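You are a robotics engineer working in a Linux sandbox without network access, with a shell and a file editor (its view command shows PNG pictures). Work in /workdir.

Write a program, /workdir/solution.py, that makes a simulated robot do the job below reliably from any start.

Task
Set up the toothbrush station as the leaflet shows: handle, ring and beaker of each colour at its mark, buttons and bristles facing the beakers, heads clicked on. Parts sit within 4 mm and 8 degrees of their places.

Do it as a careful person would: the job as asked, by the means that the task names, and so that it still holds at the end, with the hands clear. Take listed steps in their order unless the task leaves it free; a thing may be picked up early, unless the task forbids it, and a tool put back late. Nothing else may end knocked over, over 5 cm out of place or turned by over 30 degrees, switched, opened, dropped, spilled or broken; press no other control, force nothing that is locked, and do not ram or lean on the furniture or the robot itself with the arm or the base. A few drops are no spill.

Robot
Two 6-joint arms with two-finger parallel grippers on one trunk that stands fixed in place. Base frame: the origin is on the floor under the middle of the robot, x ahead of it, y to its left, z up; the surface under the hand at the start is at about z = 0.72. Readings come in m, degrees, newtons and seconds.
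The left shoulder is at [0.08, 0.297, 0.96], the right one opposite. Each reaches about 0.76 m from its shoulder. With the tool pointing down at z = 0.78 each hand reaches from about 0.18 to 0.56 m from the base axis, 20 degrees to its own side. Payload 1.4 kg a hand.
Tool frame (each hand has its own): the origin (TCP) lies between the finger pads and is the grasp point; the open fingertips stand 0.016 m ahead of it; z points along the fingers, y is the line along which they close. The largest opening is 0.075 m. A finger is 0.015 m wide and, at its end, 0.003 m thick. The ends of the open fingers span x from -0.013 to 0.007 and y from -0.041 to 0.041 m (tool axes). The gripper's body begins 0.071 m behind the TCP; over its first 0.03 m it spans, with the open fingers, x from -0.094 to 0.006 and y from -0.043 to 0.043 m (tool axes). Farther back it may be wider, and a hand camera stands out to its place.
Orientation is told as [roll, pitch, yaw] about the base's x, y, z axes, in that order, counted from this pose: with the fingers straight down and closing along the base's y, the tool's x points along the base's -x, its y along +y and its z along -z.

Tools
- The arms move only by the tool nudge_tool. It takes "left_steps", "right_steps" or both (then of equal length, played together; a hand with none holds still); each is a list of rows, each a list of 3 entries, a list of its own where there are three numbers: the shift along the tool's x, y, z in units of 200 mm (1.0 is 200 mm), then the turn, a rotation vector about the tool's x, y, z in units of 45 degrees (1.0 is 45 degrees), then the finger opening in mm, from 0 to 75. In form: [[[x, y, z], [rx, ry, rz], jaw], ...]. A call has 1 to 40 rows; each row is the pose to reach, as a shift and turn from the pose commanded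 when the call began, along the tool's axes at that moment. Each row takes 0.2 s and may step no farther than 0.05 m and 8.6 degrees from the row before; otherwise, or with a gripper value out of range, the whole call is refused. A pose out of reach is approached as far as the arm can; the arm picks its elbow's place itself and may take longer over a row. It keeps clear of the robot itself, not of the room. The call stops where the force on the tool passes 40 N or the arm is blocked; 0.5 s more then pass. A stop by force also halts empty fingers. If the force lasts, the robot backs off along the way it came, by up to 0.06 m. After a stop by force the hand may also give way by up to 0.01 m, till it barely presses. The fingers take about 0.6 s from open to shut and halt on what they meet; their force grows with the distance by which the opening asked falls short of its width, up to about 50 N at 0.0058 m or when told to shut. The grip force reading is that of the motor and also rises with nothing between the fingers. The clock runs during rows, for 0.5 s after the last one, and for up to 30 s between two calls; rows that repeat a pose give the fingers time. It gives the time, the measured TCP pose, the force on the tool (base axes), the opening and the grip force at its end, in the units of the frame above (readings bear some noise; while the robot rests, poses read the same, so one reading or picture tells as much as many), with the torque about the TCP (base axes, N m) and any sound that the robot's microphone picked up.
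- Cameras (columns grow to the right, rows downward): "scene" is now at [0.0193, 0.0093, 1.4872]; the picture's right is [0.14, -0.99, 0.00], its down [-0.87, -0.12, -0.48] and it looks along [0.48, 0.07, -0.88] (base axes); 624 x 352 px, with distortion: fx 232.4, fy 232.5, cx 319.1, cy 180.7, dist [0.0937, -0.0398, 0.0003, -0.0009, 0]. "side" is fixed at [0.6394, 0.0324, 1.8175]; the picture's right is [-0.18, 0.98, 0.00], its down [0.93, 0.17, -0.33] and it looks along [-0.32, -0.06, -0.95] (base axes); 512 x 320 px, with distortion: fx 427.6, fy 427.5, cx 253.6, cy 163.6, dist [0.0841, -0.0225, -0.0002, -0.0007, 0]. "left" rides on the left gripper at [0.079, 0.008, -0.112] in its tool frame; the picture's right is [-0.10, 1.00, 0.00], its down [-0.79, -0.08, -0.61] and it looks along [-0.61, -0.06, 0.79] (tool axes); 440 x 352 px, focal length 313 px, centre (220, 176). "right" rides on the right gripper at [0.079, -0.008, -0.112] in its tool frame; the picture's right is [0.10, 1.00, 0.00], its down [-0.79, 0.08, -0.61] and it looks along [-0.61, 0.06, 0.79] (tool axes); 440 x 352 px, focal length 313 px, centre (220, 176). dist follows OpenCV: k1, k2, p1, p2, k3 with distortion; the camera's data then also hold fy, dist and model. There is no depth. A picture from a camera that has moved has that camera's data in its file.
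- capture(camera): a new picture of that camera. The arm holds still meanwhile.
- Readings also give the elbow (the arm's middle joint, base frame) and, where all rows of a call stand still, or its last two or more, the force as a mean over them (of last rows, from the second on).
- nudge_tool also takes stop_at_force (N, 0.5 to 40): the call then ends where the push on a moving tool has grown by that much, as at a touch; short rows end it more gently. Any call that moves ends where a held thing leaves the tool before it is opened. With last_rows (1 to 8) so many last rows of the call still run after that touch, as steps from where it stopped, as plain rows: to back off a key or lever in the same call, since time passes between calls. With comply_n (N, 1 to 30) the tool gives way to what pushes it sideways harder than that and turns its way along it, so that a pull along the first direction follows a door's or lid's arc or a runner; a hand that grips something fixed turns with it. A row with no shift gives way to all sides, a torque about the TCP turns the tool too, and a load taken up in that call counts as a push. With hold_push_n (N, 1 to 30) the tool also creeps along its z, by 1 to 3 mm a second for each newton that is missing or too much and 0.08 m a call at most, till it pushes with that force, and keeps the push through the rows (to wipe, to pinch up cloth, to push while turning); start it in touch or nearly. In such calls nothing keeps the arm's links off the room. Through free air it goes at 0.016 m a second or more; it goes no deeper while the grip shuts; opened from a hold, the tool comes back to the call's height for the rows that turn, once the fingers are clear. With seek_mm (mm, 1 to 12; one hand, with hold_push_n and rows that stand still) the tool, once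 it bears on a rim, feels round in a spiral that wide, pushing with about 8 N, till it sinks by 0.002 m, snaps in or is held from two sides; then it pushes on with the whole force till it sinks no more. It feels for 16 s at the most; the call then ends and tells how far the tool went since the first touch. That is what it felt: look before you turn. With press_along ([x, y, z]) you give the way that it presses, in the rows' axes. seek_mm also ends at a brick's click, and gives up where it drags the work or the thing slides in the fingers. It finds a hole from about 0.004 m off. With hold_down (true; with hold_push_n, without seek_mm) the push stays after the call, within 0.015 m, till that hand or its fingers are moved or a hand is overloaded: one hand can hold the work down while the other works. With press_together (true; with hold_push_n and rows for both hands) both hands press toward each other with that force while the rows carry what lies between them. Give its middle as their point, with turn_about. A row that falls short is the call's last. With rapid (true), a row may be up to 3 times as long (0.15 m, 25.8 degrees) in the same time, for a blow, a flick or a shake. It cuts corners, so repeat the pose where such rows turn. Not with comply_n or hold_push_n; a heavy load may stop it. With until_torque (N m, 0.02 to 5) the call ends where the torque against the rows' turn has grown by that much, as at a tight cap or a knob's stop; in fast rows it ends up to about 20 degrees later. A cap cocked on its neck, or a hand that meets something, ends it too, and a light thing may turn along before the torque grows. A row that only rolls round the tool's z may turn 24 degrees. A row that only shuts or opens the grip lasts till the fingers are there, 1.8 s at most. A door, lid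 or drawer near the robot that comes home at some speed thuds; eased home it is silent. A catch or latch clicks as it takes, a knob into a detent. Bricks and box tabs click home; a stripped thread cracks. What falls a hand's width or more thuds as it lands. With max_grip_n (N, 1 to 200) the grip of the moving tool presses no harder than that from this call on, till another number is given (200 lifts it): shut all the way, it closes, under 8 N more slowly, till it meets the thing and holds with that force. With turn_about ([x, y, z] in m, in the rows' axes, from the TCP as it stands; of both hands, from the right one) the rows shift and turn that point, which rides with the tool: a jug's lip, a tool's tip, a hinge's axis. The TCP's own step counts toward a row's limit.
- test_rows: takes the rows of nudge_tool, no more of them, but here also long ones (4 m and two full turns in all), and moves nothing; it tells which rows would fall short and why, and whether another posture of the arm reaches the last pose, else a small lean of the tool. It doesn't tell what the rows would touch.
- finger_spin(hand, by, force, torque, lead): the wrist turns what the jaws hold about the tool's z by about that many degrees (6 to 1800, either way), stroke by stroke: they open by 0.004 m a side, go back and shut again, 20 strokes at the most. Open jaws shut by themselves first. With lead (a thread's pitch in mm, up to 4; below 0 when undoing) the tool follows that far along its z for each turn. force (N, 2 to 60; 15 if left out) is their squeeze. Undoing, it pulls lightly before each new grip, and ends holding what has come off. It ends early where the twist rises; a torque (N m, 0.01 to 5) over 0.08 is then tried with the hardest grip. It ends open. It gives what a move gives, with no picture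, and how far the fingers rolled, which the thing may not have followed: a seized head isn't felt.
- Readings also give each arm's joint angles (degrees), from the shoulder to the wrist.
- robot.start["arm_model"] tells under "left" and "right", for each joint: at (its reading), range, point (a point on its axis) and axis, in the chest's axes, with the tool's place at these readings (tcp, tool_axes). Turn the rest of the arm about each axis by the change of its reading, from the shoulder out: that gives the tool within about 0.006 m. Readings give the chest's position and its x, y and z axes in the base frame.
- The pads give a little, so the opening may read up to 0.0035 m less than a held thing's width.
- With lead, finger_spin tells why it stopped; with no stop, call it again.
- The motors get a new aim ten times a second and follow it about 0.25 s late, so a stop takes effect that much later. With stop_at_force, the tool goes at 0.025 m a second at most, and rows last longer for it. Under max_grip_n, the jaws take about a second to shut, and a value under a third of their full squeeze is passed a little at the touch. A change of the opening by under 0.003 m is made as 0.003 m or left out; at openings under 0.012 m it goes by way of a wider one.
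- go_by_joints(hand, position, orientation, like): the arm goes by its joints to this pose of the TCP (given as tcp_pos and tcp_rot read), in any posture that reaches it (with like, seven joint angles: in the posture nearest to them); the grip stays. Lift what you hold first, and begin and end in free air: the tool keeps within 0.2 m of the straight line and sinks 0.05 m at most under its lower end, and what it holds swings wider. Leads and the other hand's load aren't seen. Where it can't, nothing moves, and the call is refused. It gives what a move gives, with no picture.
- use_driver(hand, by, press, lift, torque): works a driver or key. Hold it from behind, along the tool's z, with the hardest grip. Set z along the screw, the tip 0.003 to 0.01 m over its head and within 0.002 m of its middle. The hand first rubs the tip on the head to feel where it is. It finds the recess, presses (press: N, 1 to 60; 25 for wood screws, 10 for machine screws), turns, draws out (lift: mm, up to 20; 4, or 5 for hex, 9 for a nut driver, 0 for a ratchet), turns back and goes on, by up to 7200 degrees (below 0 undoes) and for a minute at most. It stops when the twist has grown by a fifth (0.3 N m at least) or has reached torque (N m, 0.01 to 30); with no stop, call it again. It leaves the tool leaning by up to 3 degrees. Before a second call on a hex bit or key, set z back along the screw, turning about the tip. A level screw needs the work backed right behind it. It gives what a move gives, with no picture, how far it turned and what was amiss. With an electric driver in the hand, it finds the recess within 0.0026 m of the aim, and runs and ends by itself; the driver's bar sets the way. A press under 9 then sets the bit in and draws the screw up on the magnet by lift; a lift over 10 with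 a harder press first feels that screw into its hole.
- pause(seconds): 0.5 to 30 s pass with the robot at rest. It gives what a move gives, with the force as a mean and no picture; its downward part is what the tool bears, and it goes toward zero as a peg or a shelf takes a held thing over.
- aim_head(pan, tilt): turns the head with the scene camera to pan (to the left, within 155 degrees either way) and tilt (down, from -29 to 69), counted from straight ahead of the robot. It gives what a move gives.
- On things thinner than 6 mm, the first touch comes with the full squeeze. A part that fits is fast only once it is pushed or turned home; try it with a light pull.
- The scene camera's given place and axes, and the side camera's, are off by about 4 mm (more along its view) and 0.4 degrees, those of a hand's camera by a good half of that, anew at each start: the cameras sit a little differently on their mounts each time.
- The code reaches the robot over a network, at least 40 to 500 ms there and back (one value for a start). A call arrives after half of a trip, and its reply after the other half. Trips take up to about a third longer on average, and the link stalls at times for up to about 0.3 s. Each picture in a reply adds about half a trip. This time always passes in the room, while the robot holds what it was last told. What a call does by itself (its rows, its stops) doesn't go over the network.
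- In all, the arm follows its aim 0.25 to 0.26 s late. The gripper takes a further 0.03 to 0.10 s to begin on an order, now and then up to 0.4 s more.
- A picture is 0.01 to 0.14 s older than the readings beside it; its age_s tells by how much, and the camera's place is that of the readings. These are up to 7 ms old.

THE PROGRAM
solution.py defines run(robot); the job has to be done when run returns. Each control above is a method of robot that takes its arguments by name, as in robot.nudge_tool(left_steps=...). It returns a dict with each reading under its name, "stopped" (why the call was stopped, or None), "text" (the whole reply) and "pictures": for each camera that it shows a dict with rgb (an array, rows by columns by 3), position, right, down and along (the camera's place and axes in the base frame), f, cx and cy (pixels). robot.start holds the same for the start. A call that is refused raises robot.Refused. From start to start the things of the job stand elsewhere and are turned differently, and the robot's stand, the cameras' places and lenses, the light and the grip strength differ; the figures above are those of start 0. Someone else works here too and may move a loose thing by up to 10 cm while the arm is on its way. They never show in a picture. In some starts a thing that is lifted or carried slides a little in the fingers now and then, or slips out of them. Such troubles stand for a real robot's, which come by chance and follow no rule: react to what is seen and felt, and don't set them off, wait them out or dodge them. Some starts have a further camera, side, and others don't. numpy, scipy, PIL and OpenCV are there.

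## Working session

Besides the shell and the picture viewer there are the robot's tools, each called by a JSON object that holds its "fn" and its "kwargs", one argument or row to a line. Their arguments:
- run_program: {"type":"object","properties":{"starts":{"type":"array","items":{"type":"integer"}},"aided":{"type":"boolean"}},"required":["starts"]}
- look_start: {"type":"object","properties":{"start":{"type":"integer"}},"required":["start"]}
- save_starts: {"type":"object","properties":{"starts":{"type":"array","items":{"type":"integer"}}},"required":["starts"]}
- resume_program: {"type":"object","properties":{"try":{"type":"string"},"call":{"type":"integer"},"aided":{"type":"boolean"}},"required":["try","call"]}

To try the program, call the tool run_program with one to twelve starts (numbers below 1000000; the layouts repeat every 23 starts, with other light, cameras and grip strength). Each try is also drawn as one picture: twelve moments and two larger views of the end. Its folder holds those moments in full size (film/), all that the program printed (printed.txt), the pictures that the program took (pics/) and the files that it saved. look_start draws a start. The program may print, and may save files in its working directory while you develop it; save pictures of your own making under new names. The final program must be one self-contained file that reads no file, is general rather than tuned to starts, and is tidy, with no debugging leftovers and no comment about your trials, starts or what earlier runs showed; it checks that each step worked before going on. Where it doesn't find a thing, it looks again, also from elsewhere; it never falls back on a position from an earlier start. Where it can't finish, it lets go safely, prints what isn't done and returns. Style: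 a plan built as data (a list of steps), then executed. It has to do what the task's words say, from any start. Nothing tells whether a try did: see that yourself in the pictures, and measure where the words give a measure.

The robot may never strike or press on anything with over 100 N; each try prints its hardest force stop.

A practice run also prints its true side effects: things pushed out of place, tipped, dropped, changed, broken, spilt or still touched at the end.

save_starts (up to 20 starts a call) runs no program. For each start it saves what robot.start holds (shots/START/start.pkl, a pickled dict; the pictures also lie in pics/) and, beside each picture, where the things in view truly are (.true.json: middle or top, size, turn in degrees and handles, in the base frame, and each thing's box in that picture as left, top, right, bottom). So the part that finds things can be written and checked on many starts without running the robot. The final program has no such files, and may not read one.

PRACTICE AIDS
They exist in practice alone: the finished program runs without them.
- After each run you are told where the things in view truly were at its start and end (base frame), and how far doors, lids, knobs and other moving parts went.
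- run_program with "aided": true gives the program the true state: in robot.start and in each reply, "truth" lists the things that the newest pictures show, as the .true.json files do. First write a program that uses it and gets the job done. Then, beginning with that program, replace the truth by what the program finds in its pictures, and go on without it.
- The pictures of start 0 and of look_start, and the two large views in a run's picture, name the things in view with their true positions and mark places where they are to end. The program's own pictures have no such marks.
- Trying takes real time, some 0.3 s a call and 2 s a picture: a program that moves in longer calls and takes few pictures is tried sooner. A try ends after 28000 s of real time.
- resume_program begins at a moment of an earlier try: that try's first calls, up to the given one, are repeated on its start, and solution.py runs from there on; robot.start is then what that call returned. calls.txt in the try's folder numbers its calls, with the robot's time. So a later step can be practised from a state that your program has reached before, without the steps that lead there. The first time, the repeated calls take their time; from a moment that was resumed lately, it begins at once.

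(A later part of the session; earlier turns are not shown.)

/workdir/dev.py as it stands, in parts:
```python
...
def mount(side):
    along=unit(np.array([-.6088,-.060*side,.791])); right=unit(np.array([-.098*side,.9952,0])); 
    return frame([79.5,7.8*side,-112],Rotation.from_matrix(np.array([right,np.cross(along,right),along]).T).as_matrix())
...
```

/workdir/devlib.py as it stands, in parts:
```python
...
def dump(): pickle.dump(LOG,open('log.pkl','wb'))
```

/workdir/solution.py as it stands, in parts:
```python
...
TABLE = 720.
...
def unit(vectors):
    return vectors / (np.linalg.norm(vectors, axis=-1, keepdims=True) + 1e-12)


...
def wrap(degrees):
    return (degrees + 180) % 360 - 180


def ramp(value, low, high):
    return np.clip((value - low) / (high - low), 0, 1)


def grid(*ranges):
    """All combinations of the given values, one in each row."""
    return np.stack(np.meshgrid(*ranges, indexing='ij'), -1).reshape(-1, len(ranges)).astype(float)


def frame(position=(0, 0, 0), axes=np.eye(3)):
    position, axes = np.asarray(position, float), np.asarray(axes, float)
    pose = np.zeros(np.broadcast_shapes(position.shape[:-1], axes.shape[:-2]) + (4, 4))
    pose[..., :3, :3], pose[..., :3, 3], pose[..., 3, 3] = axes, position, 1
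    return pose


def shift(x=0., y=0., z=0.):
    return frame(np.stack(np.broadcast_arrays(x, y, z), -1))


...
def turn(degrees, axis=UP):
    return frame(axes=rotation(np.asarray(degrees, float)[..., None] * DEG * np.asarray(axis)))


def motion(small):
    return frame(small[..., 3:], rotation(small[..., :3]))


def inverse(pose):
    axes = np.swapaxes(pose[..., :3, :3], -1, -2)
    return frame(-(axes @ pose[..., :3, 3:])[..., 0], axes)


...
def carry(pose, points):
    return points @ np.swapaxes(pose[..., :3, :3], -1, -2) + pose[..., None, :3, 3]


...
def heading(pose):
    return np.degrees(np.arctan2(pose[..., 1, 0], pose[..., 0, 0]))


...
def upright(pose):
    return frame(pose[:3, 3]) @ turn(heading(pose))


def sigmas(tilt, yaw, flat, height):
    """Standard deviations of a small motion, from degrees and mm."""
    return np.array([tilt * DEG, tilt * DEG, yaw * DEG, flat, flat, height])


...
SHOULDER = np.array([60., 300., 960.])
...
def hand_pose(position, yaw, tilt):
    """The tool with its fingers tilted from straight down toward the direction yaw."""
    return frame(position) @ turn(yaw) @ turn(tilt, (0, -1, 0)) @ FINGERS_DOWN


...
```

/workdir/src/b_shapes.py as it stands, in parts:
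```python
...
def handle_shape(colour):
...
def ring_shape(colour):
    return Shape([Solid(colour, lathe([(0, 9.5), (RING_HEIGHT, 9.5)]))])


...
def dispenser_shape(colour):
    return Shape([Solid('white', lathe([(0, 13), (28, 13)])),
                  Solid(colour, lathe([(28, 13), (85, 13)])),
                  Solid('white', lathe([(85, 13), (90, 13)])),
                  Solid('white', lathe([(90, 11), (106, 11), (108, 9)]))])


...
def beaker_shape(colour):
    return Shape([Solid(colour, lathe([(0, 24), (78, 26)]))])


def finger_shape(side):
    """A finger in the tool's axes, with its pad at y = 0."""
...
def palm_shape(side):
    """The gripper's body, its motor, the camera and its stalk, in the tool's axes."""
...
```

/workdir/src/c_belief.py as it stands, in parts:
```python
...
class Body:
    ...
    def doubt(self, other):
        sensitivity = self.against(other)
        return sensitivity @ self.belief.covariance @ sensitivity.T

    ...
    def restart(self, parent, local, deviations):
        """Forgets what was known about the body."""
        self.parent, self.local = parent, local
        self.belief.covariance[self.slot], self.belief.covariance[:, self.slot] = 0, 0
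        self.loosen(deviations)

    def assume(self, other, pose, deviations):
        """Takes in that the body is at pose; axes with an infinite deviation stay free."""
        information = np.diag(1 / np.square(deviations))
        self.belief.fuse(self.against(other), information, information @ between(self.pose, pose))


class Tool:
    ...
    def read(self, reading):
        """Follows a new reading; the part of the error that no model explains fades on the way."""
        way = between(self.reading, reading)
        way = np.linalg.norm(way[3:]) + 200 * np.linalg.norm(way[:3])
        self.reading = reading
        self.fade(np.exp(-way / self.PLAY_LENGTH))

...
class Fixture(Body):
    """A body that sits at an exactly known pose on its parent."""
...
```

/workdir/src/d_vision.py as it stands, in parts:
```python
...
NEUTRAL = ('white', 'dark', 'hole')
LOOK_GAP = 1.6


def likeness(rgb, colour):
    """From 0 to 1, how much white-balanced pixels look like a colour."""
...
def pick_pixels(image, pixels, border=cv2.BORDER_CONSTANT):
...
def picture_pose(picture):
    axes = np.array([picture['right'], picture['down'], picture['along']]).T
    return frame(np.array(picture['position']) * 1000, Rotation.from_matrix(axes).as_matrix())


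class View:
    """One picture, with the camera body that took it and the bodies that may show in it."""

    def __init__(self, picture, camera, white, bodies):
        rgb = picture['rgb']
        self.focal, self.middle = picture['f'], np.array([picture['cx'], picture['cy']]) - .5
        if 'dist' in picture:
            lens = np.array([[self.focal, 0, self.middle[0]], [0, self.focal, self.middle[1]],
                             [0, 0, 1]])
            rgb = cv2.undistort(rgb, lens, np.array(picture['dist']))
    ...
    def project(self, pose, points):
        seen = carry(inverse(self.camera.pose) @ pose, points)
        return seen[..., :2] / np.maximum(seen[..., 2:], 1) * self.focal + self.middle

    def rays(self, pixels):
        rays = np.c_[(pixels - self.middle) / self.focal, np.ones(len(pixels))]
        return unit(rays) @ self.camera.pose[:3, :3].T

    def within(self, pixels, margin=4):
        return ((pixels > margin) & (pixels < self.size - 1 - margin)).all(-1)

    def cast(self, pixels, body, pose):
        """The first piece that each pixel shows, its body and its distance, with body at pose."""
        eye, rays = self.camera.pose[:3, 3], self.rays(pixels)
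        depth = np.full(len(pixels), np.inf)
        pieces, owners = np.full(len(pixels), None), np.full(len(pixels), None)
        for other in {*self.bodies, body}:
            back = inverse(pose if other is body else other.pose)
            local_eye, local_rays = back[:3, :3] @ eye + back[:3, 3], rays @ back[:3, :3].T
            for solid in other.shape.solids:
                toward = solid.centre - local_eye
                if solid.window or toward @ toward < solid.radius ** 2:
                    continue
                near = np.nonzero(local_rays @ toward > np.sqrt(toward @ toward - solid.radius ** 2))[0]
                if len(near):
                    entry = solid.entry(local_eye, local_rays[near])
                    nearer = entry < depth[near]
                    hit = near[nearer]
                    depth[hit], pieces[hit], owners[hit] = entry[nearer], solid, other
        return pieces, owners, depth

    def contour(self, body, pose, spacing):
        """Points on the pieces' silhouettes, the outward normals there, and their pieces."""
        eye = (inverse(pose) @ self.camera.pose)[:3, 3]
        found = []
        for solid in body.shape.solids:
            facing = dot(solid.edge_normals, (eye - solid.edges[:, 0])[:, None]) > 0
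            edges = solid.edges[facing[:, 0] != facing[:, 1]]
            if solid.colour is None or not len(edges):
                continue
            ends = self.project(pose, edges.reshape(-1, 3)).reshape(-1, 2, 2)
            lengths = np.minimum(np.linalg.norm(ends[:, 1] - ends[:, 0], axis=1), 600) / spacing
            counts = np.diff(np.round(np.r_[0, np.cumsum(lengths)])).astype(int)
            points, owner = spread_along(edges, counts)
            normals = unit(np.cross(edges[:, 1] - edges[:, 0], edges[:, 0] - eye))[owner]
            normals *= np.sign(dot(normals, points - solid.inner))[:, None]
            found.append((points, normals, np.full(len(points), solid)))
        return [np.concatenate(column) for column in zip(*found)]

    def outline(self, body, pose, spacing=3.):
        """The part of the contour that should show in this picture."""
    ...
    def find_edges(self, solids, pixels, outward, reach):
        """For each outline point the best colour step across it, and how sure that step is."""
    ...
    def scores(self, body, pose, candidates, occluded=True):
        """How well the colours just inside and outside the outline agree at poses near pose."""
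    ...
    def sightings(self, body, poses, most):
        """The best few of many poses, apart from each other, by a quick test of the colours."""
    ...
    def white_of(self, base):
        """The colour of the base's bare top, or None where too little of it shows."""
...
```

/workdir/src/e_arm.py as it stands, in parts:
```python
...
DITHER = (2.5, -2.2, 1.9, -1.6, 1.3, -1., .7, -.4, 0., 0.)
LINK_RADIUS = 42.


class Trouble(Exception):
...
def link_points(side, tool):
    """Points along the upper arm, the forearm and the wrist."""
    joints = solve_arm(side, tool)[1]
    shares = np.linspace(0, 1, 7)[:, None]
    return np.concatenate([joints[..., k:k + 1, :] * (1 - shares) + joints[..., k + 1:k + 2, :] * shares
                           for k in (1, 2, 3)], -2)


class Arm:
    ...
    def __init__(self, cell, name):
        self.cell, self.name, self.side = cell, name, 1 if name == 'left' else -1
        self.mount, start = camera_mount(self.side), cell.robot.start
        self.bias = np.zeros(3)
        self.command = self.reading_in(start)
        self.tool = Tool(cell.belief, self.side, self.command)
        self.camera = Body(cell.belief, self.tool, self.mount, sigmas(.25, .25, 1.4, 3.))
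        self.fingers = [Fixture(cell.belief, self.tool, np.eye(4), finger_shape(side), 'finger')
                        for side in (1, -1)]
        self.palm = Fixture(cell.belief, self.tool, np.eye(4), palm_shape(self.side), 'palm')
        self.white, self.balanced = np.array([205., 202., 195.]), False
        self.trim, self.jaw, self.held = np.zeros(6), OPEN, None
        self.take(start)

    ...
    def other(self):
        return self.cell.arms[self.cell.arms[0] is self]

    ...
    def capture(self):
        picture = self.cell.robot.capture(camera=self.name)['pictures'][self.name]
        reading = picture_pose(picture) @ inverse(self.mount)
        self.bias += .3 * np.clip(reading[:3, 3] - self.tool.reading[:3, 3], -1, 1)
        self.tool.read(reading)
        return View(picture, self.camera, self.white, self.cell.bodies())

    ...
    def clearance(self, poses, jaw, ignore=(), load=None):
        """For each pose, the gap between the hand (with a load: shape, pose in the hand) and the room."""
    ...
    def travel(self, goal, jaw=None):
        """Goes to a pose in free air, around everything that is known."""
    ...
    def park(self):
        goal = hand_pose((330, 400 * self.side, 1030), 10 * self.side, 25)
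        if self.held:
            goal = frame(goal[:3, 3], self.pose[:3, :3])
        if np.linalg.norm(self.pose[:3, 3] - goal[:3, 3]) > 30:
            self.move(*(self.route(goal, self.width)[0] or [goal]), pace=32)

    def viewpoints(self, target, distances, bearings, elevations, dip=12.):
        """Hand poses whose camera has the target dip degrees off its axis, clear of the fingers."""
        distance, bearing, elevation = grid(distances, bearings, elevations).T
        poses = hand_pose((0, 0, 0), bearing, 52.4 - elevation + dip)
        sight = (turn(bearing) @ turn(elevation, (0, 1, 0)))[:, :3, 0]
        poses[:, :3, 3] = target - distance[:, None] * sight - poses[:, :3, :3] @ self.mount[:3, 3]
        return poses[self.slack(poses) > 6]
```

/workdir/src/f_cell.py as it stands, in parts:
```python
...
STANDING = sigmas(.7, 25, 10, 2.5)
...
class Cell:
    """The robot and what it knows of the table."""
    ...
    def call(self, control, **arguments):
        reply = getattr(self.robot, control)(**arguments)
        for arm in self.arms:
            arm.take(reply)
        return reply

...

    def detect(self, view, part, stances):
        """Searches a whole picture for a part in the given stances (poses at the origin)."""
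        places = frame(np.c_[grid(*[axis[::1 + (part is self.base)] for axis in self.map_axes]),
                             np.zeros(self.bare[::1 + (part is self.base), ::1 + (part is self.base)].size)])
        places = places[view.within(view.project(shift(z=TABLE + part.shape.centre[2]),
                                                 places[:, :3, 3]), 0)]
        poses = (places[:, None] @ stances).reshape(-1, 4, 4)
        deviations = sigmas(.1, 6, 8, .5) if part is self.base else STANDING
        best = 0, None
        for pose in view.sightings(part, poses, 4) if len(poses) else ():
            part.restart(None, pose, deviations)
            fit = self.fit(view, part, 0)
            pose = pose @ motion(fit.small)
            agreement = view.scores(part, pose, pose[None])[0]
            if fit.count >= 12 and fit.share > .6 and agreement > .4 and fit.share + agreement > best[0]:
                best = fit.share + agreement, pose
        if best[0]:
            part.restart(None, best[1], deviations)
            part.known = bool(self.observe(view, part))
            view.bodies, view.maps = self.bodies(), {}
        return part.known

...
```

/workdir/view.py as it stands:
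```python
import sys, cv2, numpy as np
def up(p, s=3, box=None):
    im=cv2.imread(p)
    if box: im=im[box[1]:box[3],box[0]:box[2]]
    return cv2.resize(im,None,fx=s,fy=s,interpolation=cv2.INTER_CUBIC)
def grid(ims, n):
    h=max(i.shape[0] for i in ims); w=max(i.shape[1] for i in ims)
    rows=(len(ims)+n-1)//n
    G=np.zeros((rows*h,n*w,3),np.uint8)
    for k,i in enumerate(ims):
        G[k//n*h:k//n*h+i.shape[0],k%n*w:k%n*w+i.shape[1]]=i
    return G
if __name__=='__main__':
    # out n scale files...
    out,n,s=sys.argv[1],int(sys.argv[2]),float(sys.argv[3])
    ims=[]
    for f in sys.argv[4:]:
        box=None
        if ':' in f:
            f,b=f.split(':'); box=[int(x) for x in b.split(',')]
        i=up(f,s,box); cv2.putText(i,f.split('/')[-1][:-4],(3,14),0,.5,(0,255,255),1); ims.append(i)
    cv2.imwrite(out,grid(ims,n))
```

```bash
cd /workdir; python3 - <<'E'
import re
p='src/d_vision.py'; s=open(p).read()
old=s[s.index("    def cast(self, pixels, body, pose):"):s.index("    def contour(self")]
new='''    def cast(self, pixels, body, pose):
        """What each pixel shows, with one body taken to be at the given pose."""
        poses = {**{other: other.pose for other in self.bodies}, body: pose}
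        return first_hits(self.camera.pose[:3, 3], self.rays(pixels), poses)

'''
s=s.replace(old,new)
s=s.replace('''class View:
''','''def first_hits(eye, rays, poses):
    """The first piece that each ray meets, its body and its distance; poses maps the bodies."""
    depth = np.full(len(rays), np.inf)
    pieces, owners = np.full(len(rays), None), np.full(len(rays), None)
    for body, pose in poses.items():
        local_eye, local_rays = (eye - pose[:3, 3]) @ pose[:3, :3], rays @ pose[:3, :3]
        for solid in body.shape.solids:
            toward = solid.centre - local_eye
            if solid.window or toward @ toward < solid.radius ** 2:
                continue
            near = np.nonzero(local_rays @ toward > np.sqrt(toward @ toward - solid.radius ** 2))[0]
            if len(near):
                entry = solid.entry(local_eye, local_rays[near])
                nearer = entry < depth[near]
                hit = near[nearer]
                depth[hit], pieces[hit], owners[hit] = entry[nearer], solid, body
    return pieces, owners, depth


class View:
''')
open(p,'w').write(s)

p='src/e_arm.py'; s=open(p).read()
old=s[s.index("    def viewpoints(self"):]
new='''    def vantage(self, points, distances, elevations, cost, subjects=(), dip=10.):
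        """The hand pose of least cost from which the camera has the points in sight, or None.

        cost takes the camera's bearings, distances and elevations. The points come to lie dip
        degrees off the camera's axis, clear of the fingers; the subjects may hide them.
        """
        bearing, distance, elevation = grid(np.arange(-132, 133, 12), distances, elevations).T
        sight = (turn(bearing) @ turn(elevation, (0, 1, 0)))[:, :3, 0]
        eyes = points.mean(0) - distance[:, None] * sight
        poses = hand_pose((0, 0, 0), bearing, CAMERA_DIP - elevation + dip)
        poses[:, :3, 3] = eyes - poses[:, :3, :3] @ self.mount[:3, 3]
        slack = self.slack(poses)
        costs = np.where(slack > 5, cost(bearing, distance, elevation) + ramp(slack, 20, 0), np.inf)
        own = (self.palm, *self.fingers, *subjects)
        room = {body: body.pose for body in self.cell.bodies() if body not in own}
        links = link_points(-self.side, self.other.pose)
        for k in np.argsort(costs)[:min(250, np.isfinite(costs).sum())]:
            lengths = np.linalg.norm(points - eyes[k], axis=1)
            hidden = first_hits(eyes[k], unit(points - eyes[k]), room)[2] < lengths
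            ray = eyes[k] + np.outer(np.linspace(0, distance[k], 12), sight[k])
            if (hidden.mean() < .2 and cdist(ray, links).min() > LINK_RADIUS
                    and self.clearance(poses[k:k + 1], self.width)[0] > 22):
                return poses[k]
        return None
'''
s=s.replace(old,new).replace("LINK_RADIUS = 42.\n","LINK_RADIUS = 42.\nCAMERA_DIP = 52.4\n")
open(p,'w').write(s)

p='src/f_cell.py'; s=open(p).read()
old=s[s.index("    def detect(self"):]
new='''    def detect(self, view, part):
        """Searches a whole picture for a part that stands on the table or on a tray."""
        places = grid(*self.map_axes, (TABLE + 4,))
        places = places[view.within(view.project(shift(z=part.shape.centre[2]), places), 0)]
        best = 0, None
        for pose in view.sightings(part, frame(places) @ turn(-90), 4) if len(places) else ():
            part.restart(None, pose, STANDING)
            fit = self.fit(view, part, 0)
            pose = pose @ motion(fit.small)
            agreement = view.scores(part, pose, pose[None])[0]
            if fit.count >= 12 and fit.share > .6 and agreement > .4 and fit.share + agreement > best[0]:
                best = fit.share + agreement, pose
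        if best[0]:
            part.restart(None, upright(best[1]), STANDING)
            self.stand(part)
            part.known = bool(self.observe(view, part))
            view.bodies, view.maps = self.bodies(), {}
        return part.known

    def stand(self, part):
        """Takes in that a part stands upright on the table or on a tray."""
        pose = upright(part.pose)
        pose[2, 3] = TABLE + (4 if part.kind == 'ring' else 5)
        part.assume(None, pose, sigmas(.7, np.inf, np.inf, 2.5))

    def chart(self, view, margin):
        """Notes where the picture shows bare table."""
        size = 2 * margin + 1
        wood = cv2.erode(np.uint8(likeness(view.rgb, 'wood') > .4), np.ones((size, size), np.uint8))
        points = grid(*self.map_axes, (TABLE,))
        ahead = carry(inverse(view.camera.pose), points)[:, 2] > 50
        shown = pick_pixels(np.float32(wood), view.project(np.eye(4), points)) > .9
        self.bare |= (shown & ahead).reshape(self.bare.shape)

    # -- searching

    def overview(self, pan=0., tilt=60.):
        """Finds the base roughly with the head's camera, and charts the table."""
        for arm in self.arms:
            arm.park()
        self.call('aim_head', pan=pan, tilt=tilt)
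        picture = self.robot.capture(camera='scene')['pictures']['scene']
        view = View(picture, Fixture(self.belief, None, picture_pose(picture)), WHITE, [])
        poses = frame(grid(self.map_axes[0][::2], np.arange(-300, 300, 10), (TABLE,)))
        poses = (poses[:, None] @ turn(np.arange(0, 360, 8))).reshape(-1, 4, 4)
        for pose in view.sightings(self.base, poses, 1):
            self.base.restart(None, pose, sigmas(.1, 5, 8, .5))
            pose = pose @ motion(view.search(self.base, self.base.doubt(None)))
            self.base.restart(None, frame((*pose[:2, 3], TABLE)) @ turn(heading(pose)),
                              sigmas(.1, 3, 7, .5))
            self.base.known = True
            white = view.white_of(self.base)
            view.rgb /= np.float32(1 if white is None else white)
            self.chart(view, 1)
        return view

    def view_from_above(self, arm, point, swing=0., distance=340.):
        """Brings a hand's camera high over a point; swing turns it off the arm's own bearing."""
        outward = np.degrees(np.arctan2(point[1] - SHOULDER[1] * arm.side, point[0] - SHOULDER[0]))
        pose = arm.vantage(np.array([point]), (distance, distance + 40), (45, 55, 65, 75, 85),
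                           lambda bearing, far, elevation: abs(wrap(bearing - outward - swing)) / 40
                           + abs(elevation - 55) / 30 + far / 100, self.bodies())
        if pose is not None:
            arm.travel(pose)
        return pose is not None

    def measure_base(self, arm, swings):
        """Looks at the base and at the hand's own fingers, which calibrates that arm."""
        seen = False
        for swing in swings:
            if self.view_from_above(arm, self.base.pose[:3, 3], swing * arm.side, 320.):
                seen |= bool(self.look(arm)[self.base])
                for finger in arm.fingers:
                    self.observe(self.view, finger)
        return seen

    def search(self, arm, parts, spots):
        """Looks at one spot after another till all of the parts are found."""
        for x, y in spots:
            if all(part.known for part in parts):
                break
            if self.view_from_above(arm, np.array([x, y, TABLE + 30])):
                self.look(arm, *parts)
                for part in parts:
                    if not part.known:
                        self.detect(self.view, part)
        return all(part.known for part in parts)
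'''
s=s.replace(old,new)
open(p,'w').write(s)
s=open('src/e_arm.py').read().replace("np.array([205., 202., 195.]), False","WHITE, False"); open('src/e_arm.py','w').write(s)
s=open('src/d_vision.py').read().replace("LOOK_GAP = 1.6\n","WHITE = np.array([205., 202., 195.])\nLOOK_GAP = 1.6\n"); open('src/d_vision.py','w').write(s)
E
cat > patch.py <<'E'


# ======================= development logging
import pickle, copy, time, traceback
np.set_printoptions(precision=1, suppress=True, linewidth=200)
LOG = dict(views=[], calls=[]); TRUTH = {}; T0 = time.time(); NOTE = ['']
def say(*a): print(*a, flush=True)
class Spy:
    def __init__(s, r): s.r, s.start, s.Refused, s.n = r, r.start, r.Refused, 0
    def __getattr__(s, k):
        def f(**a):
            rep = getattr(s.r, k)(**a); s.n += 1
            for t in rep.get('truth', ()) if isinstance(rep.get('truth', ()), (list, tuple)) else rep['truth']['things']: TRUTH[t['name']] = t
            if k == 'capture': LOG['pic'] = rep['pictures'][a['camera']]
            else:
                LOG['calls'].append((s.n, k, {x: v for x, v in a.items() if 'steps' not in x}, {x: v for x, v in rep.items() if x not in ('pictures', 'truth')}, [arm.command.copy() for arm in CELL[0].arms]))
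                if rep.get('stopped'): say(f'   #{s.n} STOPPED', rep['stopped'])
                for w in ('thud', 'click', 'crack', 'sound', 'heard'):
                    if w in rep['text'].lower(): say(f'   #{s.n} SOUND', [l for l in rep['text'].split('\n') if w in l.lower()]); break
            return rep
        return f
CELL = []
def truth_of(part):
    for n, t in TRUTH.items():
        if part.kind in n and (part.colour in n): return frame([t['centre'][0]*1e3, t['centre'][1]*1e3, t['foot_top_z'][0]*1e3]) @ turn(t['yaw']), t
    return None, None
def snapshot(view):
    return dict(n=CELL[0].robot.n, note=NOTE[0], pic=LOG.get('pic'), cam=view.camera.pose.copy(), white=[a.white for a in CELL[0].arms if a.camera is view.camera],
                bodies=[(b.name, b.pose.copy(), getattr(b, 'kind', ''), getattr(b, 'colour', ''), [a.side for a in CELL[0].arms if b is a.palm] + [s for a in CELL[0].arms for f, s in zip(a.fingers, (1, -1)) if f is b], b.parent is view.camera.parent) for b in CELL[0].bodies()])
_init, _look, _observe, _fit, _detect, _overview = Cell.__init__, Cell.look, Cell.observe, Cell.fit, Cell.detect, Cell.overview
def init(self, robot): CELL.append(self); _init(self, Spy(robot))
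LINE = []
def fit(self, view, body, extra):
    f = _fit(self, view, body, extra); LOG['fit'] = f; return f
def observe(self, view, body, moved=None):
    before = body.pose.copy(); fits = []
    def fit2(v, b, e): f = _fit(self, v, b, e); fits.append(f); return f
    self.fit = fit2; r = _observe(self, view, body, moved); del self.fit
    if r is not None:
        s = f"{body.name}{'' if r else ' MISS'} " + '/'.join(f'n{f.count} {f.share:.2f} x{f.surprise:.0f}' for f in fits) + f' d{np.linalg.norm(fits[-1].small[3:]):.1f}'
        LINE.append(s)
    return r
def look(self, arm, *parts):
    flush(); r = _look(self, arm, *parts); LOG['views'].append(snapshot(self.view))
    say(f' #{self.robot.n} v{len(LOG["views"])-1} {arm.name[0].upper()}:', '; '.join(LINE)); LINE.clear(); return r
def flush():
    if LINE: say('    +', '; '.join(LINE)); LINE.clear()
def detect(self, view, part):
    r = _detect(self, view, part); LINE.clear()
    if r:
        t = truth_of(part)[0]; say('    found', part.name, part.pose[:3, 3], round(heading(part.pose)), '' if t is None else f'err {part.pose[:3, 3]-t[:3, 3]}')
        LOG['views'][-1] = snapshot(view)
    return r
def overview(self, *a, **k):
    v = _overview(self, *a, **k); LOG['views'].append(snapshot(v)); t = truth_of(self.base)[0]
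    say('overview', self.base.known, self.base.pose[:3, 3], round(heading(self.base.pose)), '' if t is None else f'err {self.base.pose[:3, 3]-t[:3, 3]}'); return v
Cell.__init__, Cell.look, Cell.observe, Cell.detect, Cell.overview = init, look, observe, detect, overview
_run = run
def run(robot):
    try: _run(robot)
    except Exception: flush(); say(traceback.format_exc()[-1500:])
    finally:
        flush(); LOG.pop('pic', 0); LOG.pop('fit', 0)
        if CELL: LOG['bare'] = CELL[0].bare
        pickle.dump(LOG, open('log.pkl', 'wb')); say(f'real {time.time()-T0:.0f}s cpu {time.process_time():.0f}s')
E
cat > exp1.py <<'E'


def run(robot):
    cell = Cell(robot)
    cell.overview()
    for arm in cell.arms:
        cell.measure_base(arm, (0, 45)); arm.park()
    t = truth_of(cell.base)[0]
    say('base err', cell.base.pose[:3, 3] - t[:3, 3], heading(cell.base.pose) - heading(t))
    y0 = cell.base.pose[1, 3]; x0 = cell.base.pose[0, 3]
    for arm, kinds in zip(cell.arms, (('handle', 'ring', 'head'), ('dispenser', 'timer', 'beaker'))):
        parts = [p for p in cell.parts if p.kind in kinds]
        spots = [(x, y0 + arm.side * y) for x, y in ((440, 310), (330, 310), (560, 310), (400, 420), (400, 220))]
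        say(cell.search(arm, parts, spots), [p.name for p in parts if not p.known])
        for part in parts:
            if not part.known or part.colour in ('pink', 'yellow'): continue
            for swing, el in ((-25, 25), (35, 40)):
                c = carry(part.pose, part.shape.centre[None])
                pose = arm.vantage(c, (170, 200, 230), (15, 25, 40, 55), lambda b, d, e: abs(b - swing) / 30 + abs(e - el) / 15 + d / 60, (part,))
                if pose is None: say('no view', part.name); continue
                arm.travel(pose); NOTE[0] = part.name
                cell.look(arm, *parts)
        arm.park()
    for p in cell.parts:
        t = truth_of(p)[0]
        if t is not None and p.known: say(p.name, p.pose[:3, 3] - t[:3, 3])
E
cat src/[a-f]_*.py exp1.py patch.py > solution.py; python3 -c "import solution"
```

```text
(no output)
```

{"fn": "run_program", "kwargs": {
  "starts": [1],
  "aided": true
}}

```text
start 1: the program ran to its end; ended at 68 s after 33 calls; force stops 0; side effects: none; picture: runs/011_start1/film.png
truly, at the start (base frame, m): toothbrush station base middle [0.38, -0.003, 0.737], turned -121.0 degrees; blue brush handle middle [0.466, 0.283, 0.796], turned -88.0 degrees; blue marker ring middle [0.246, 0.348, 0.729], turned -158.0 degrees; pink brush handle middle [0.462, 0.407, 0.796], turned -88.0 degrees; pink marker ring middle [0.276, 0.236, 0.729], turned 62.0 degrees; green brush handle middle [0.468, 0.221, 0.796], turned -88.0 degrees; green marker ring middle [0.306, 0.377, 0.729], turned 146.0 degrees; yellow brush handle middle [0.464, 0.345, 0.796], turned -88.0 degrees; yellow marker ring middle [0.326, 0.269, 0.729], turned 9.0 degrees; blue rinsing beaker middle [0.39, -0.371,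 0.764], turned -86.0 degrees; pink rinsing beaker middle [0.287, -0.268, 0.764], turned -86.0 degrees; green rinsing beaker middle [0.382, -0.262, 0.764], turned -86.0 degrees; yellow rinsing beaker middle [0.295, -0.378, 0.764], turned -86.0 degrees; mint toothpaste dispenser middle [0.484, -0.385, 0.779], turned -86.0 degrees; sand timer middle [0.479, -0.31, 0.766], turned -86.0 degrees; orange toothpaste dispenser middle [0.474, -0.236, 0.779], turned -86.0 degrees
truly, at the end (base frame, m): toothbrush station base middle [0.38, -0.003, 0.737], turned -121.0 degrees; blue brush handle middle [0.466, 0.283, 0.796], turned -88.0 degrees; blue marker ring middle [0.246, 0.348, 0.729], turned -158.0 degrees; pink brush handle middle [0.462, 0.407, 0.796], turned -88.0 degrees; pink marker ring middle [0.276, 0.236, 0.729], turned 62.0 degrees; green brush handle middle [0.467, 0.215, 0.797], turned -88.0 degrees; green marker ring middle [0.306, 0.377, 0.729], turned 146.0 degrees; yellow brush handle middle [0.464, 0.345, 0.796], turned -88.0 degrees; yellow marker ring middle [0.326, 0.269, 0.729], turned 9.0 degrees; blue rinsing beaker middle [0.39, -0.371, 0.764], turned -86.0 degrees; pink rinsing beaker middle [0.287, -0.268, 0.764], turned -86.0 degrees; green rinsing beaker middle [0.382, -0.262, 0.764], turned -86.0 degrees; yellow rinsing beaker middle [0.295, -0.378, 0.764], turned -86.0 degrees; mint toothpaste dispenser middle [0.484, -0.385, 0.779], turned -86.0 degrees; sand timer middle [0.479, -0.31, 0.766], turned -86.0 degrees; orange toothpaste dispenser middle [0.474, -0.236, 0.779], turned -86.0 degrees
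ound green handle [540.  195.6 726.7] -81 err [ 72.  -25.4   1.7]
    found yellow handle [540.7 344.7 724. ] -108 err [76.7 -0.3 -1. ]
    found blue ring [254.6 342.6 723. ] -91 err [ 8.6 -5.4 -2. ]
    found pink ring [283.  229.8 723.3] -90 err [ 7.  -6.2 -1.7]
    found green ring [315.6 371.1 723. ] -93 err [ 9.6 -5.9 -2. ]
 #20 v7 L: base n53 0.34 x0/n43 0.60 x0 d3.8; blue handle n95 0.80 x2/n95 0.78 x1 d2.5; pink handle n112 0.40 x26/n104 0.69 x9 d15.0; green handle MISS n67 0.00 x0/n101 0.20 x38 d39.4; yellow handle MISS n72 0.01 x0/n92 0.22 x34 d39.2
 #22 v8 L: blue handle n26 0.42 x0/n21 0.76 x11 d19.2; pink handle n84 0.82 x2/n84 0.82 x1 d3.1; green handle MISS n63 0.14 x1/n77 0.39 x8 d15.9; yellow handle MISS n79 0.01 x0/n60 0.47 x8 d15.9; green ring n24 0.96 x3 d1.7; blue head n32 0.78 x2/n32 0.84 x0 d1.1; pink head n22 1.00 x0 d0.3; green head n37 0.78 x1/n37 0.76 x0 d0.6; yellow head n26 0.88 x0 d0.2
 #24 v9 L: base n386 0.98 x12/n388 0.97 x1 d4.8; blue handle MISS n27 0.11 x0/n23 0.43 x0 d3.0; pink handle n51 0.59 x7/n43 0.93 x10 d17.2; green handle MISS n74 0.46 x9/n79 0.54 x8 d18.5; yellow handle MISS n24 0.12 x0/n42 0.38 x4 d11.2; blue head n22 0.73 x5/n22 0.86 x0 d2.1; pink head n31 0.71 x9/n31 0.84 x1 d3.6; green head n24 0.67 x4/n26 1.00 x0 d2.6; yellow head n33 0.85 x9/n32 0.91 x0 d3.2
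False ['yellow ring']
 #26 v10 L: base n75 0.68 x18/n74 0.68 x2 d10.4; blue handle n161 0.63 x24/n161 0.67 x12 d13.5; green handle MISS n129 0.06 x1/n94 0.23 x18 d24.6; yellow handle MISS n155 0.32 x11/n149 0.32 x1 d2.5
 #28 v11 L: blue handle n128 0.00 x0/n128 0.73 x24 d24.1; pink handle n91 0.65 x40/n90 0.73 x4 d11.6; green handle MISS n109 0.06 x23/n118 0.31 x25 d31.0; yellow handle MISS n39 0.08 x1/n51 0.02 x0 d1.7
 #30 v12 L: base n58 0.55 x7/n62 0.52 x1 d5.6; blue handle n114 0.54 x25/n111 0.68 x9 d7.4; green handle MISS n166 0.06 x2/n162 0.35 x8 d11.0
 #32 v13 L: blue handle n133 0.57 x42/n132 0.67 x7 d13.8; pink handle n26 0.85 x46/n25 0.88 x3 d10.2; green handle MISS n136 0.08 x1/n132 0.15 x6 d13.0; yellow handle MISS n65 0.00 x0/n65 0.00 x0 d0.0
Traceback (most recent call last):
  File "solution.py", line 1251, in run
    try: _run(robot)
         ~~~~^^^^^^^
  File "solution.py", line 1186, in run
    arm.travel(pose); NOTE[0] = part.name
    ~~~~~~~~~~^^^^^^
  File "solution.py", line 946, in travel
    raise Trouble(f'the {self.name} hand fell short of its goal')
<run_path>.Trouble: the left hand fell short of its goal

real 70s cpu 11s
```

```bash
cd /workdir; cat > dev.py <<'E'
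import pickle,glob,sys,json,time,copy
exec(''.join(open(f).read() for f in sorted(glob.glob('/workdir/src/[a-z]_*.py'))))
from view import grid as tiles
from scipy.spatial import cKDTree
np.set_printoptions(precision=2,suppress=True,linewidth=190)
class Loose:
    def __init__(s,pose,shape=None,name='',parent=None): s.pose,s.shape,s.name,s.parent=pose,shape,name,parent
_sh={}
def shape_for(name,kind,colour,side):
    k=(name,tuple(side))
    if k not in _sh:
        _sh[k]={'base':base_shape,'handle':lambda:handle_shape(colour),'ring':lambda:ring_shape(colour),'beaker':lambda:beaker_shape(colour),'dispenser':lambda:dispenser_shape(colour),'timer':timer_shape,'head':head_shape,
          'finger':lambda:finger_shape(side[0]),'palm':lambda:palm_shape(side[0]),'rack':rack_shape}[kind or name]()
    return _sh[k]
def load(run): return pickle.load(open(glob.glob(f'/workdir/runs/{run}*/log.pkl')[0],'rb'))
def restore(s):
    cam=Loose(s['cam'].copy(),parent='tool'); B=[]
    for n,p,k,c,side,own in s['bodies']:
        if n in('finger','palm') and own: b=Fixture(None,None,p.copy(),shape_for(n,k,c,side),n); b.parent=Loose(np.eye(4)); cam.parent=cam.parent if cam.parent!='tool' else b.parent; b.parent=cam.parent
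        else: b=Loose(p.copy(),shape_for(n,k,c,side),n)
        b.kind,b.colour=k,c; B.append(b)
    v=View(s['pic'],cam,s['white'][0] if s['white'] else WHITE,B); v.flip=bool(s['white']); return v
def overlay(view,bodies=None,s=2,box=None,label='',wire=False):
    im=cv2.resize(np.uint8(np.clip(view.rgb*215,0,255))[...,::-1],None,fx=s,fy=s,interpolation=cv2.INTER_CUBIC)
    for b in view.bodies if bodies is None else bodies:
        if all(x.colour is None for x in b.shape.solids):
            if wire:
                for x in b.shape.solids:
                    if (carry(inverse(view.camera.pose)@b.pose,x.points)[:,2]>15).all(): cv2.polylines(im,[cv2.convexHull(np.int32((view.project(b.pose,x.points)+.5)*s))],True,(255,255,0),1)
            continue
        P,N,S,px,o=view.outline(b,b.pose)
        if not len(P): continue
        e,sure=view.find_edges(S,px,o,2.5)
        for p,q,w in zip(px,e,sure):
            c=np.int32((p+.5)*s); im[c[1]-(s>2):c[1]+1+(s>1),c[0]-(s>2):c[0]+1+(s>1)]=(0,0,255) if w<.3 or np.linalg.norm(p-q)>1 else (0,255,0)
    if box is not None: im=im[max(0,box[1])*s:box[3]*s,max(0,box[0])*s:box[2]*s]
    if view.flip: im=im[::-1,::-1]
    im=np.ascontiguousarray(im); cv2.putText(im,label,(3,14),0,.5,(0,255,255),1); return im
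def around(view,b,w=50,h=None):
    c=np.int32(view.project(b.pose,b.shape.centre[None])[0]); h=h or w; return c[0]-w,c[1]-h,c[0]+w,c[1]+h
if __name__=='__main__':
    # run columns scale views...
    L=load(sys.argv[1]); ims=[]
    for a in sys.argv[4:]:
        k,*r=a.split(':'); v=restore(L['views'][int(k)]); box=None
        if r: box=around(v,[b for b in v.bodies if r[0] in b.name][0],*map(int,r[1:]))
        ims.append(overlay(v,s=int(sys.argv[3]),box=box,label='v'+k,wire=True))
    cv2.imwrite('v/a.png',tiles(ims,int(sys.argv[2])))
E
head -c 2500 runs/011_start1/printed.txt; python3 dev.py 011 3 1 0 1 2 5 6 7
```

```text
overview True [379.5  -4.1 720. ] -121 err [-0.5 -1.1  0. ]
 #6 v1 L: base n836 0.74 x3/n850 0.94 x4 d15.8
    + finger n99 0.96 x3 d2.6; finger n94 0.99 x6 d4.2
 #8 v2 L: base n791 0.96 x1 d2.3
    + finger n93 0.97 x0 d0.1; finger n89 0.98 x1 d0.3
 #11 v3 R: base n763 0.97 x1 d12.1
    + finger n100 0.91 x0 d1.1; finger n100 0.99 x3 d2.7
 #13 v4 R: base n810 0.96 x1 d0.8
base err [ 5.3 -7.   0. ] -1.4712181610831294
    + finger n101 0.99 x0 d0.0; finger n103 0.99 x1 d0.2
 #16 v5 L: base n224 0.83 x3/n224 0.83 x3 d12.5
    found blue handle [474.8 274.2 721.4] -91 err [ 8.8 -8.8 -3.6]
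    found pink handle [486.8 406.9 724.6] -76 err [24.8 -0.1 -0.4]
    found blue head [376.5 272.6 725.4] -92 
    found pink head [374.4 396.6 724.9] -88 
    found green head [377.8 211.  725.2] -89 
    found yellow head [375.9 334.2 724.9] -87 
 #18 v6 L: base n216 0.94 x1 d2.6; blue handle n75 0.71 x1/n76 0.71 x0 d2.1; blue head n21 1.00 x0 d0.2; pink head n13 0.85 x0/n13 0.85 x0 d0.5; green head n28 1.00 x0 d0.3; yellow head n21 1.00 x0 d0.2
    found green handle [540.  195.6 726.7] -81 err [ 72.  -25.4   1.7]
    found yellow handle [540.7 344.7 724. ] -108 err [76.7 -0.3 -1. ]
    found blue ring [254.6 342.6 723. ] -91 err [ 8.6 -5.4 -2. ]
    found pink ring [283.  229.8 723.3] -90 err [ 7.  -6.2 -1.7]
    found green ring [315.6 371.1 723. ] -93 err [ 9.6 -5.9 -2. ]
 #20 v7 L: base n53 0.34 x0/n43 0.60 x0 d3.8; blue handle n95 0.80 x2/n95 0.78 x1 d2.5; pink handle n112 0.40 x26/n104 0.69 x9 d15.0; green handle MISS n67 0.00 x0/n101 0.20 x38 d39.4; yellow handle MISS n72 0.01 x0/n92 0.22 x34 d39.2
 #22 v8 L: blue handle n26 0.42 x0/n21 0.76 x11 d19.2; pink handle n84 0.82 x2/n84 0.82 x1 d3.1; green handle MISS n63 0.14 x1/n77 0.39 x8 d15.9; yellow handle MISS n79 0.01 x0/n60 0.47 x8 d15.9; green ring n24 0.96 x3 d1.7; blue head n32 0.78 x2/n32 0.84 x0 d1.1; pink head n22 1.00 x0 d0.3; green head n37 0.78 x1/n37 0.76 x0 d0.6; yellow head n26 0.88 x0 d0.2
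 #24 v9 L: base n386 0.98 x12/n388 0.97 x1 d4.8; blue handle MISS n27 0.11 x0/n23 0.43 x0 d3.0; pink handle n51 0.59 x7/n43 0.93 x10 d17.2; green handle MISS n74 0.46 x9/n79 0.54 x8 d18.5; yellow handle MISS n24 0.12 x0/n42 0.38 x4 d11.2; blue head n22 0.73 x5/n22 0.86 x0 d2.1; pink head n31 0.71 x9/n31 0.84 x1 d3.6; green head n24 0.67 x4/n26 1.00 x0 d2.6; yellow head n33 0.85 x9/n32 0.91 x0 d3.2
False ['yellow ring']
 #26 v10 L: base n75 0.68 x18/n74 0.68 x2 d10.4; blue handle n161 0.63 x24/n161 0.67 x12 d13.5;Traceback (most recent call last):
  File "/workdir/dev.py", line 45, in <module>
    k,*r=a.split(':'); v=restore(L['views'][int(k)]); box=None
                         ~~~~~~~^^^^^^^^^^^^^^^^^^^^
  File "/workdir/dev.py", line 20, in restore
    else: b=Loose(p.copy(),shape_for(n,k,c,side),n)
                           ~~~~~~~~~^^^^^^^^^^^^
  File "/workdir/dev.py", line 12, in shape_for
    _sh[k]={'base':base_shape,'handle':lambda:handle_shape(colour),'ring':lambda:ring_shape(colour),'beaker':lambda:beaker_shape(colour),'dispenser':lambda:dispenser_shape(colour),'timer':timer_shape,'head':head_shape,
           ~~~~~~~~~~~~~~~~~~~~~~~~~~~~~~~~~~~~~~~~~~~~~~~~~~~~~~~~~~~~~~~~~~~~~~~~~~~~~~~~~~~~~~~~~~~~~~~~~~~~~~~~~~~~~~~~~~~~~~~~~~~~~~~~~~~~~~~~~~~~~~~~~~~~~~~~~~~~~~~~~~~~~~~~~~~~~~~~~~~~~~~~~~~~~~~~~~~~~~~~~~~~~~~
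      'finger':lambda:finger_shape(side[0]),'palm':lambda:palm_shape(side[0]),'rack':rack_shape}[kind or name]()
      ~~~~~~~~~~~~~~~~~~~~~~~~~~~~~~~~~~~~~~~~~~~~~~~~~~~~~~~~~~~~~~~~~~~~~~~~~~~~~~~~~~~~~~~~~~~~~~~~~~~~~~~~^^
  File "<string>", line 281, in head_shape
TypeError: 'NoneType' object is not callable
```

View /workdir/v/a.png

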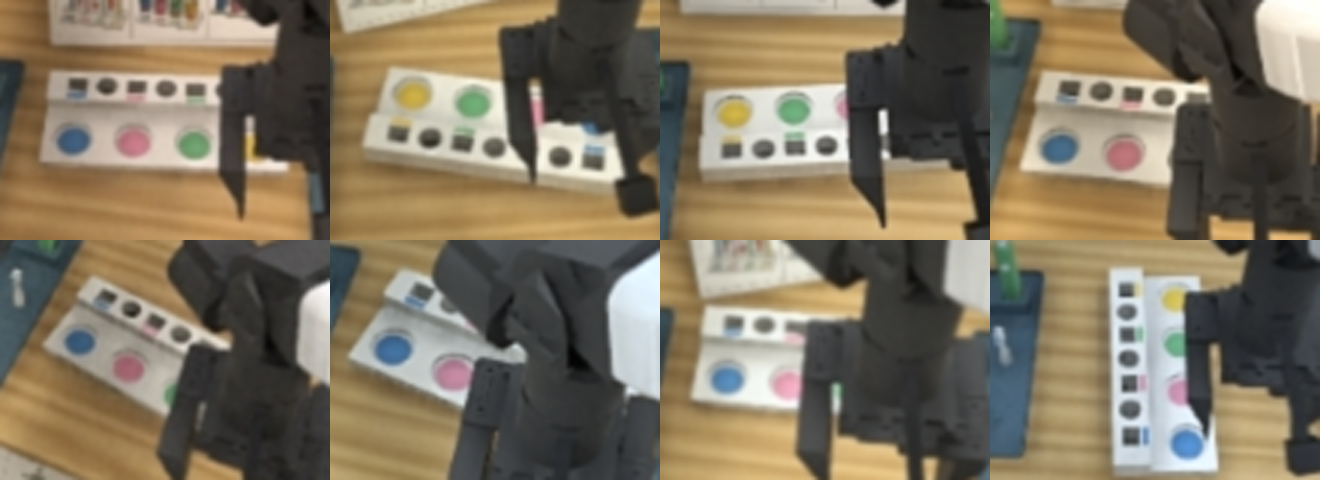

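```bash
cd /workdir; sed -i "s/v=restore(L\['views'\]\[int(k)\]); box=None/v=restore(L['views'][int(k)]); bx=None/; s/if r: box=around/if r: bx=around/; s/box=box,label/box=bx,label/" dev.py; rm v/a.png; python3 dev.py 011 3 1 0 1 5 6 7 10
```

```text
(no output)
```

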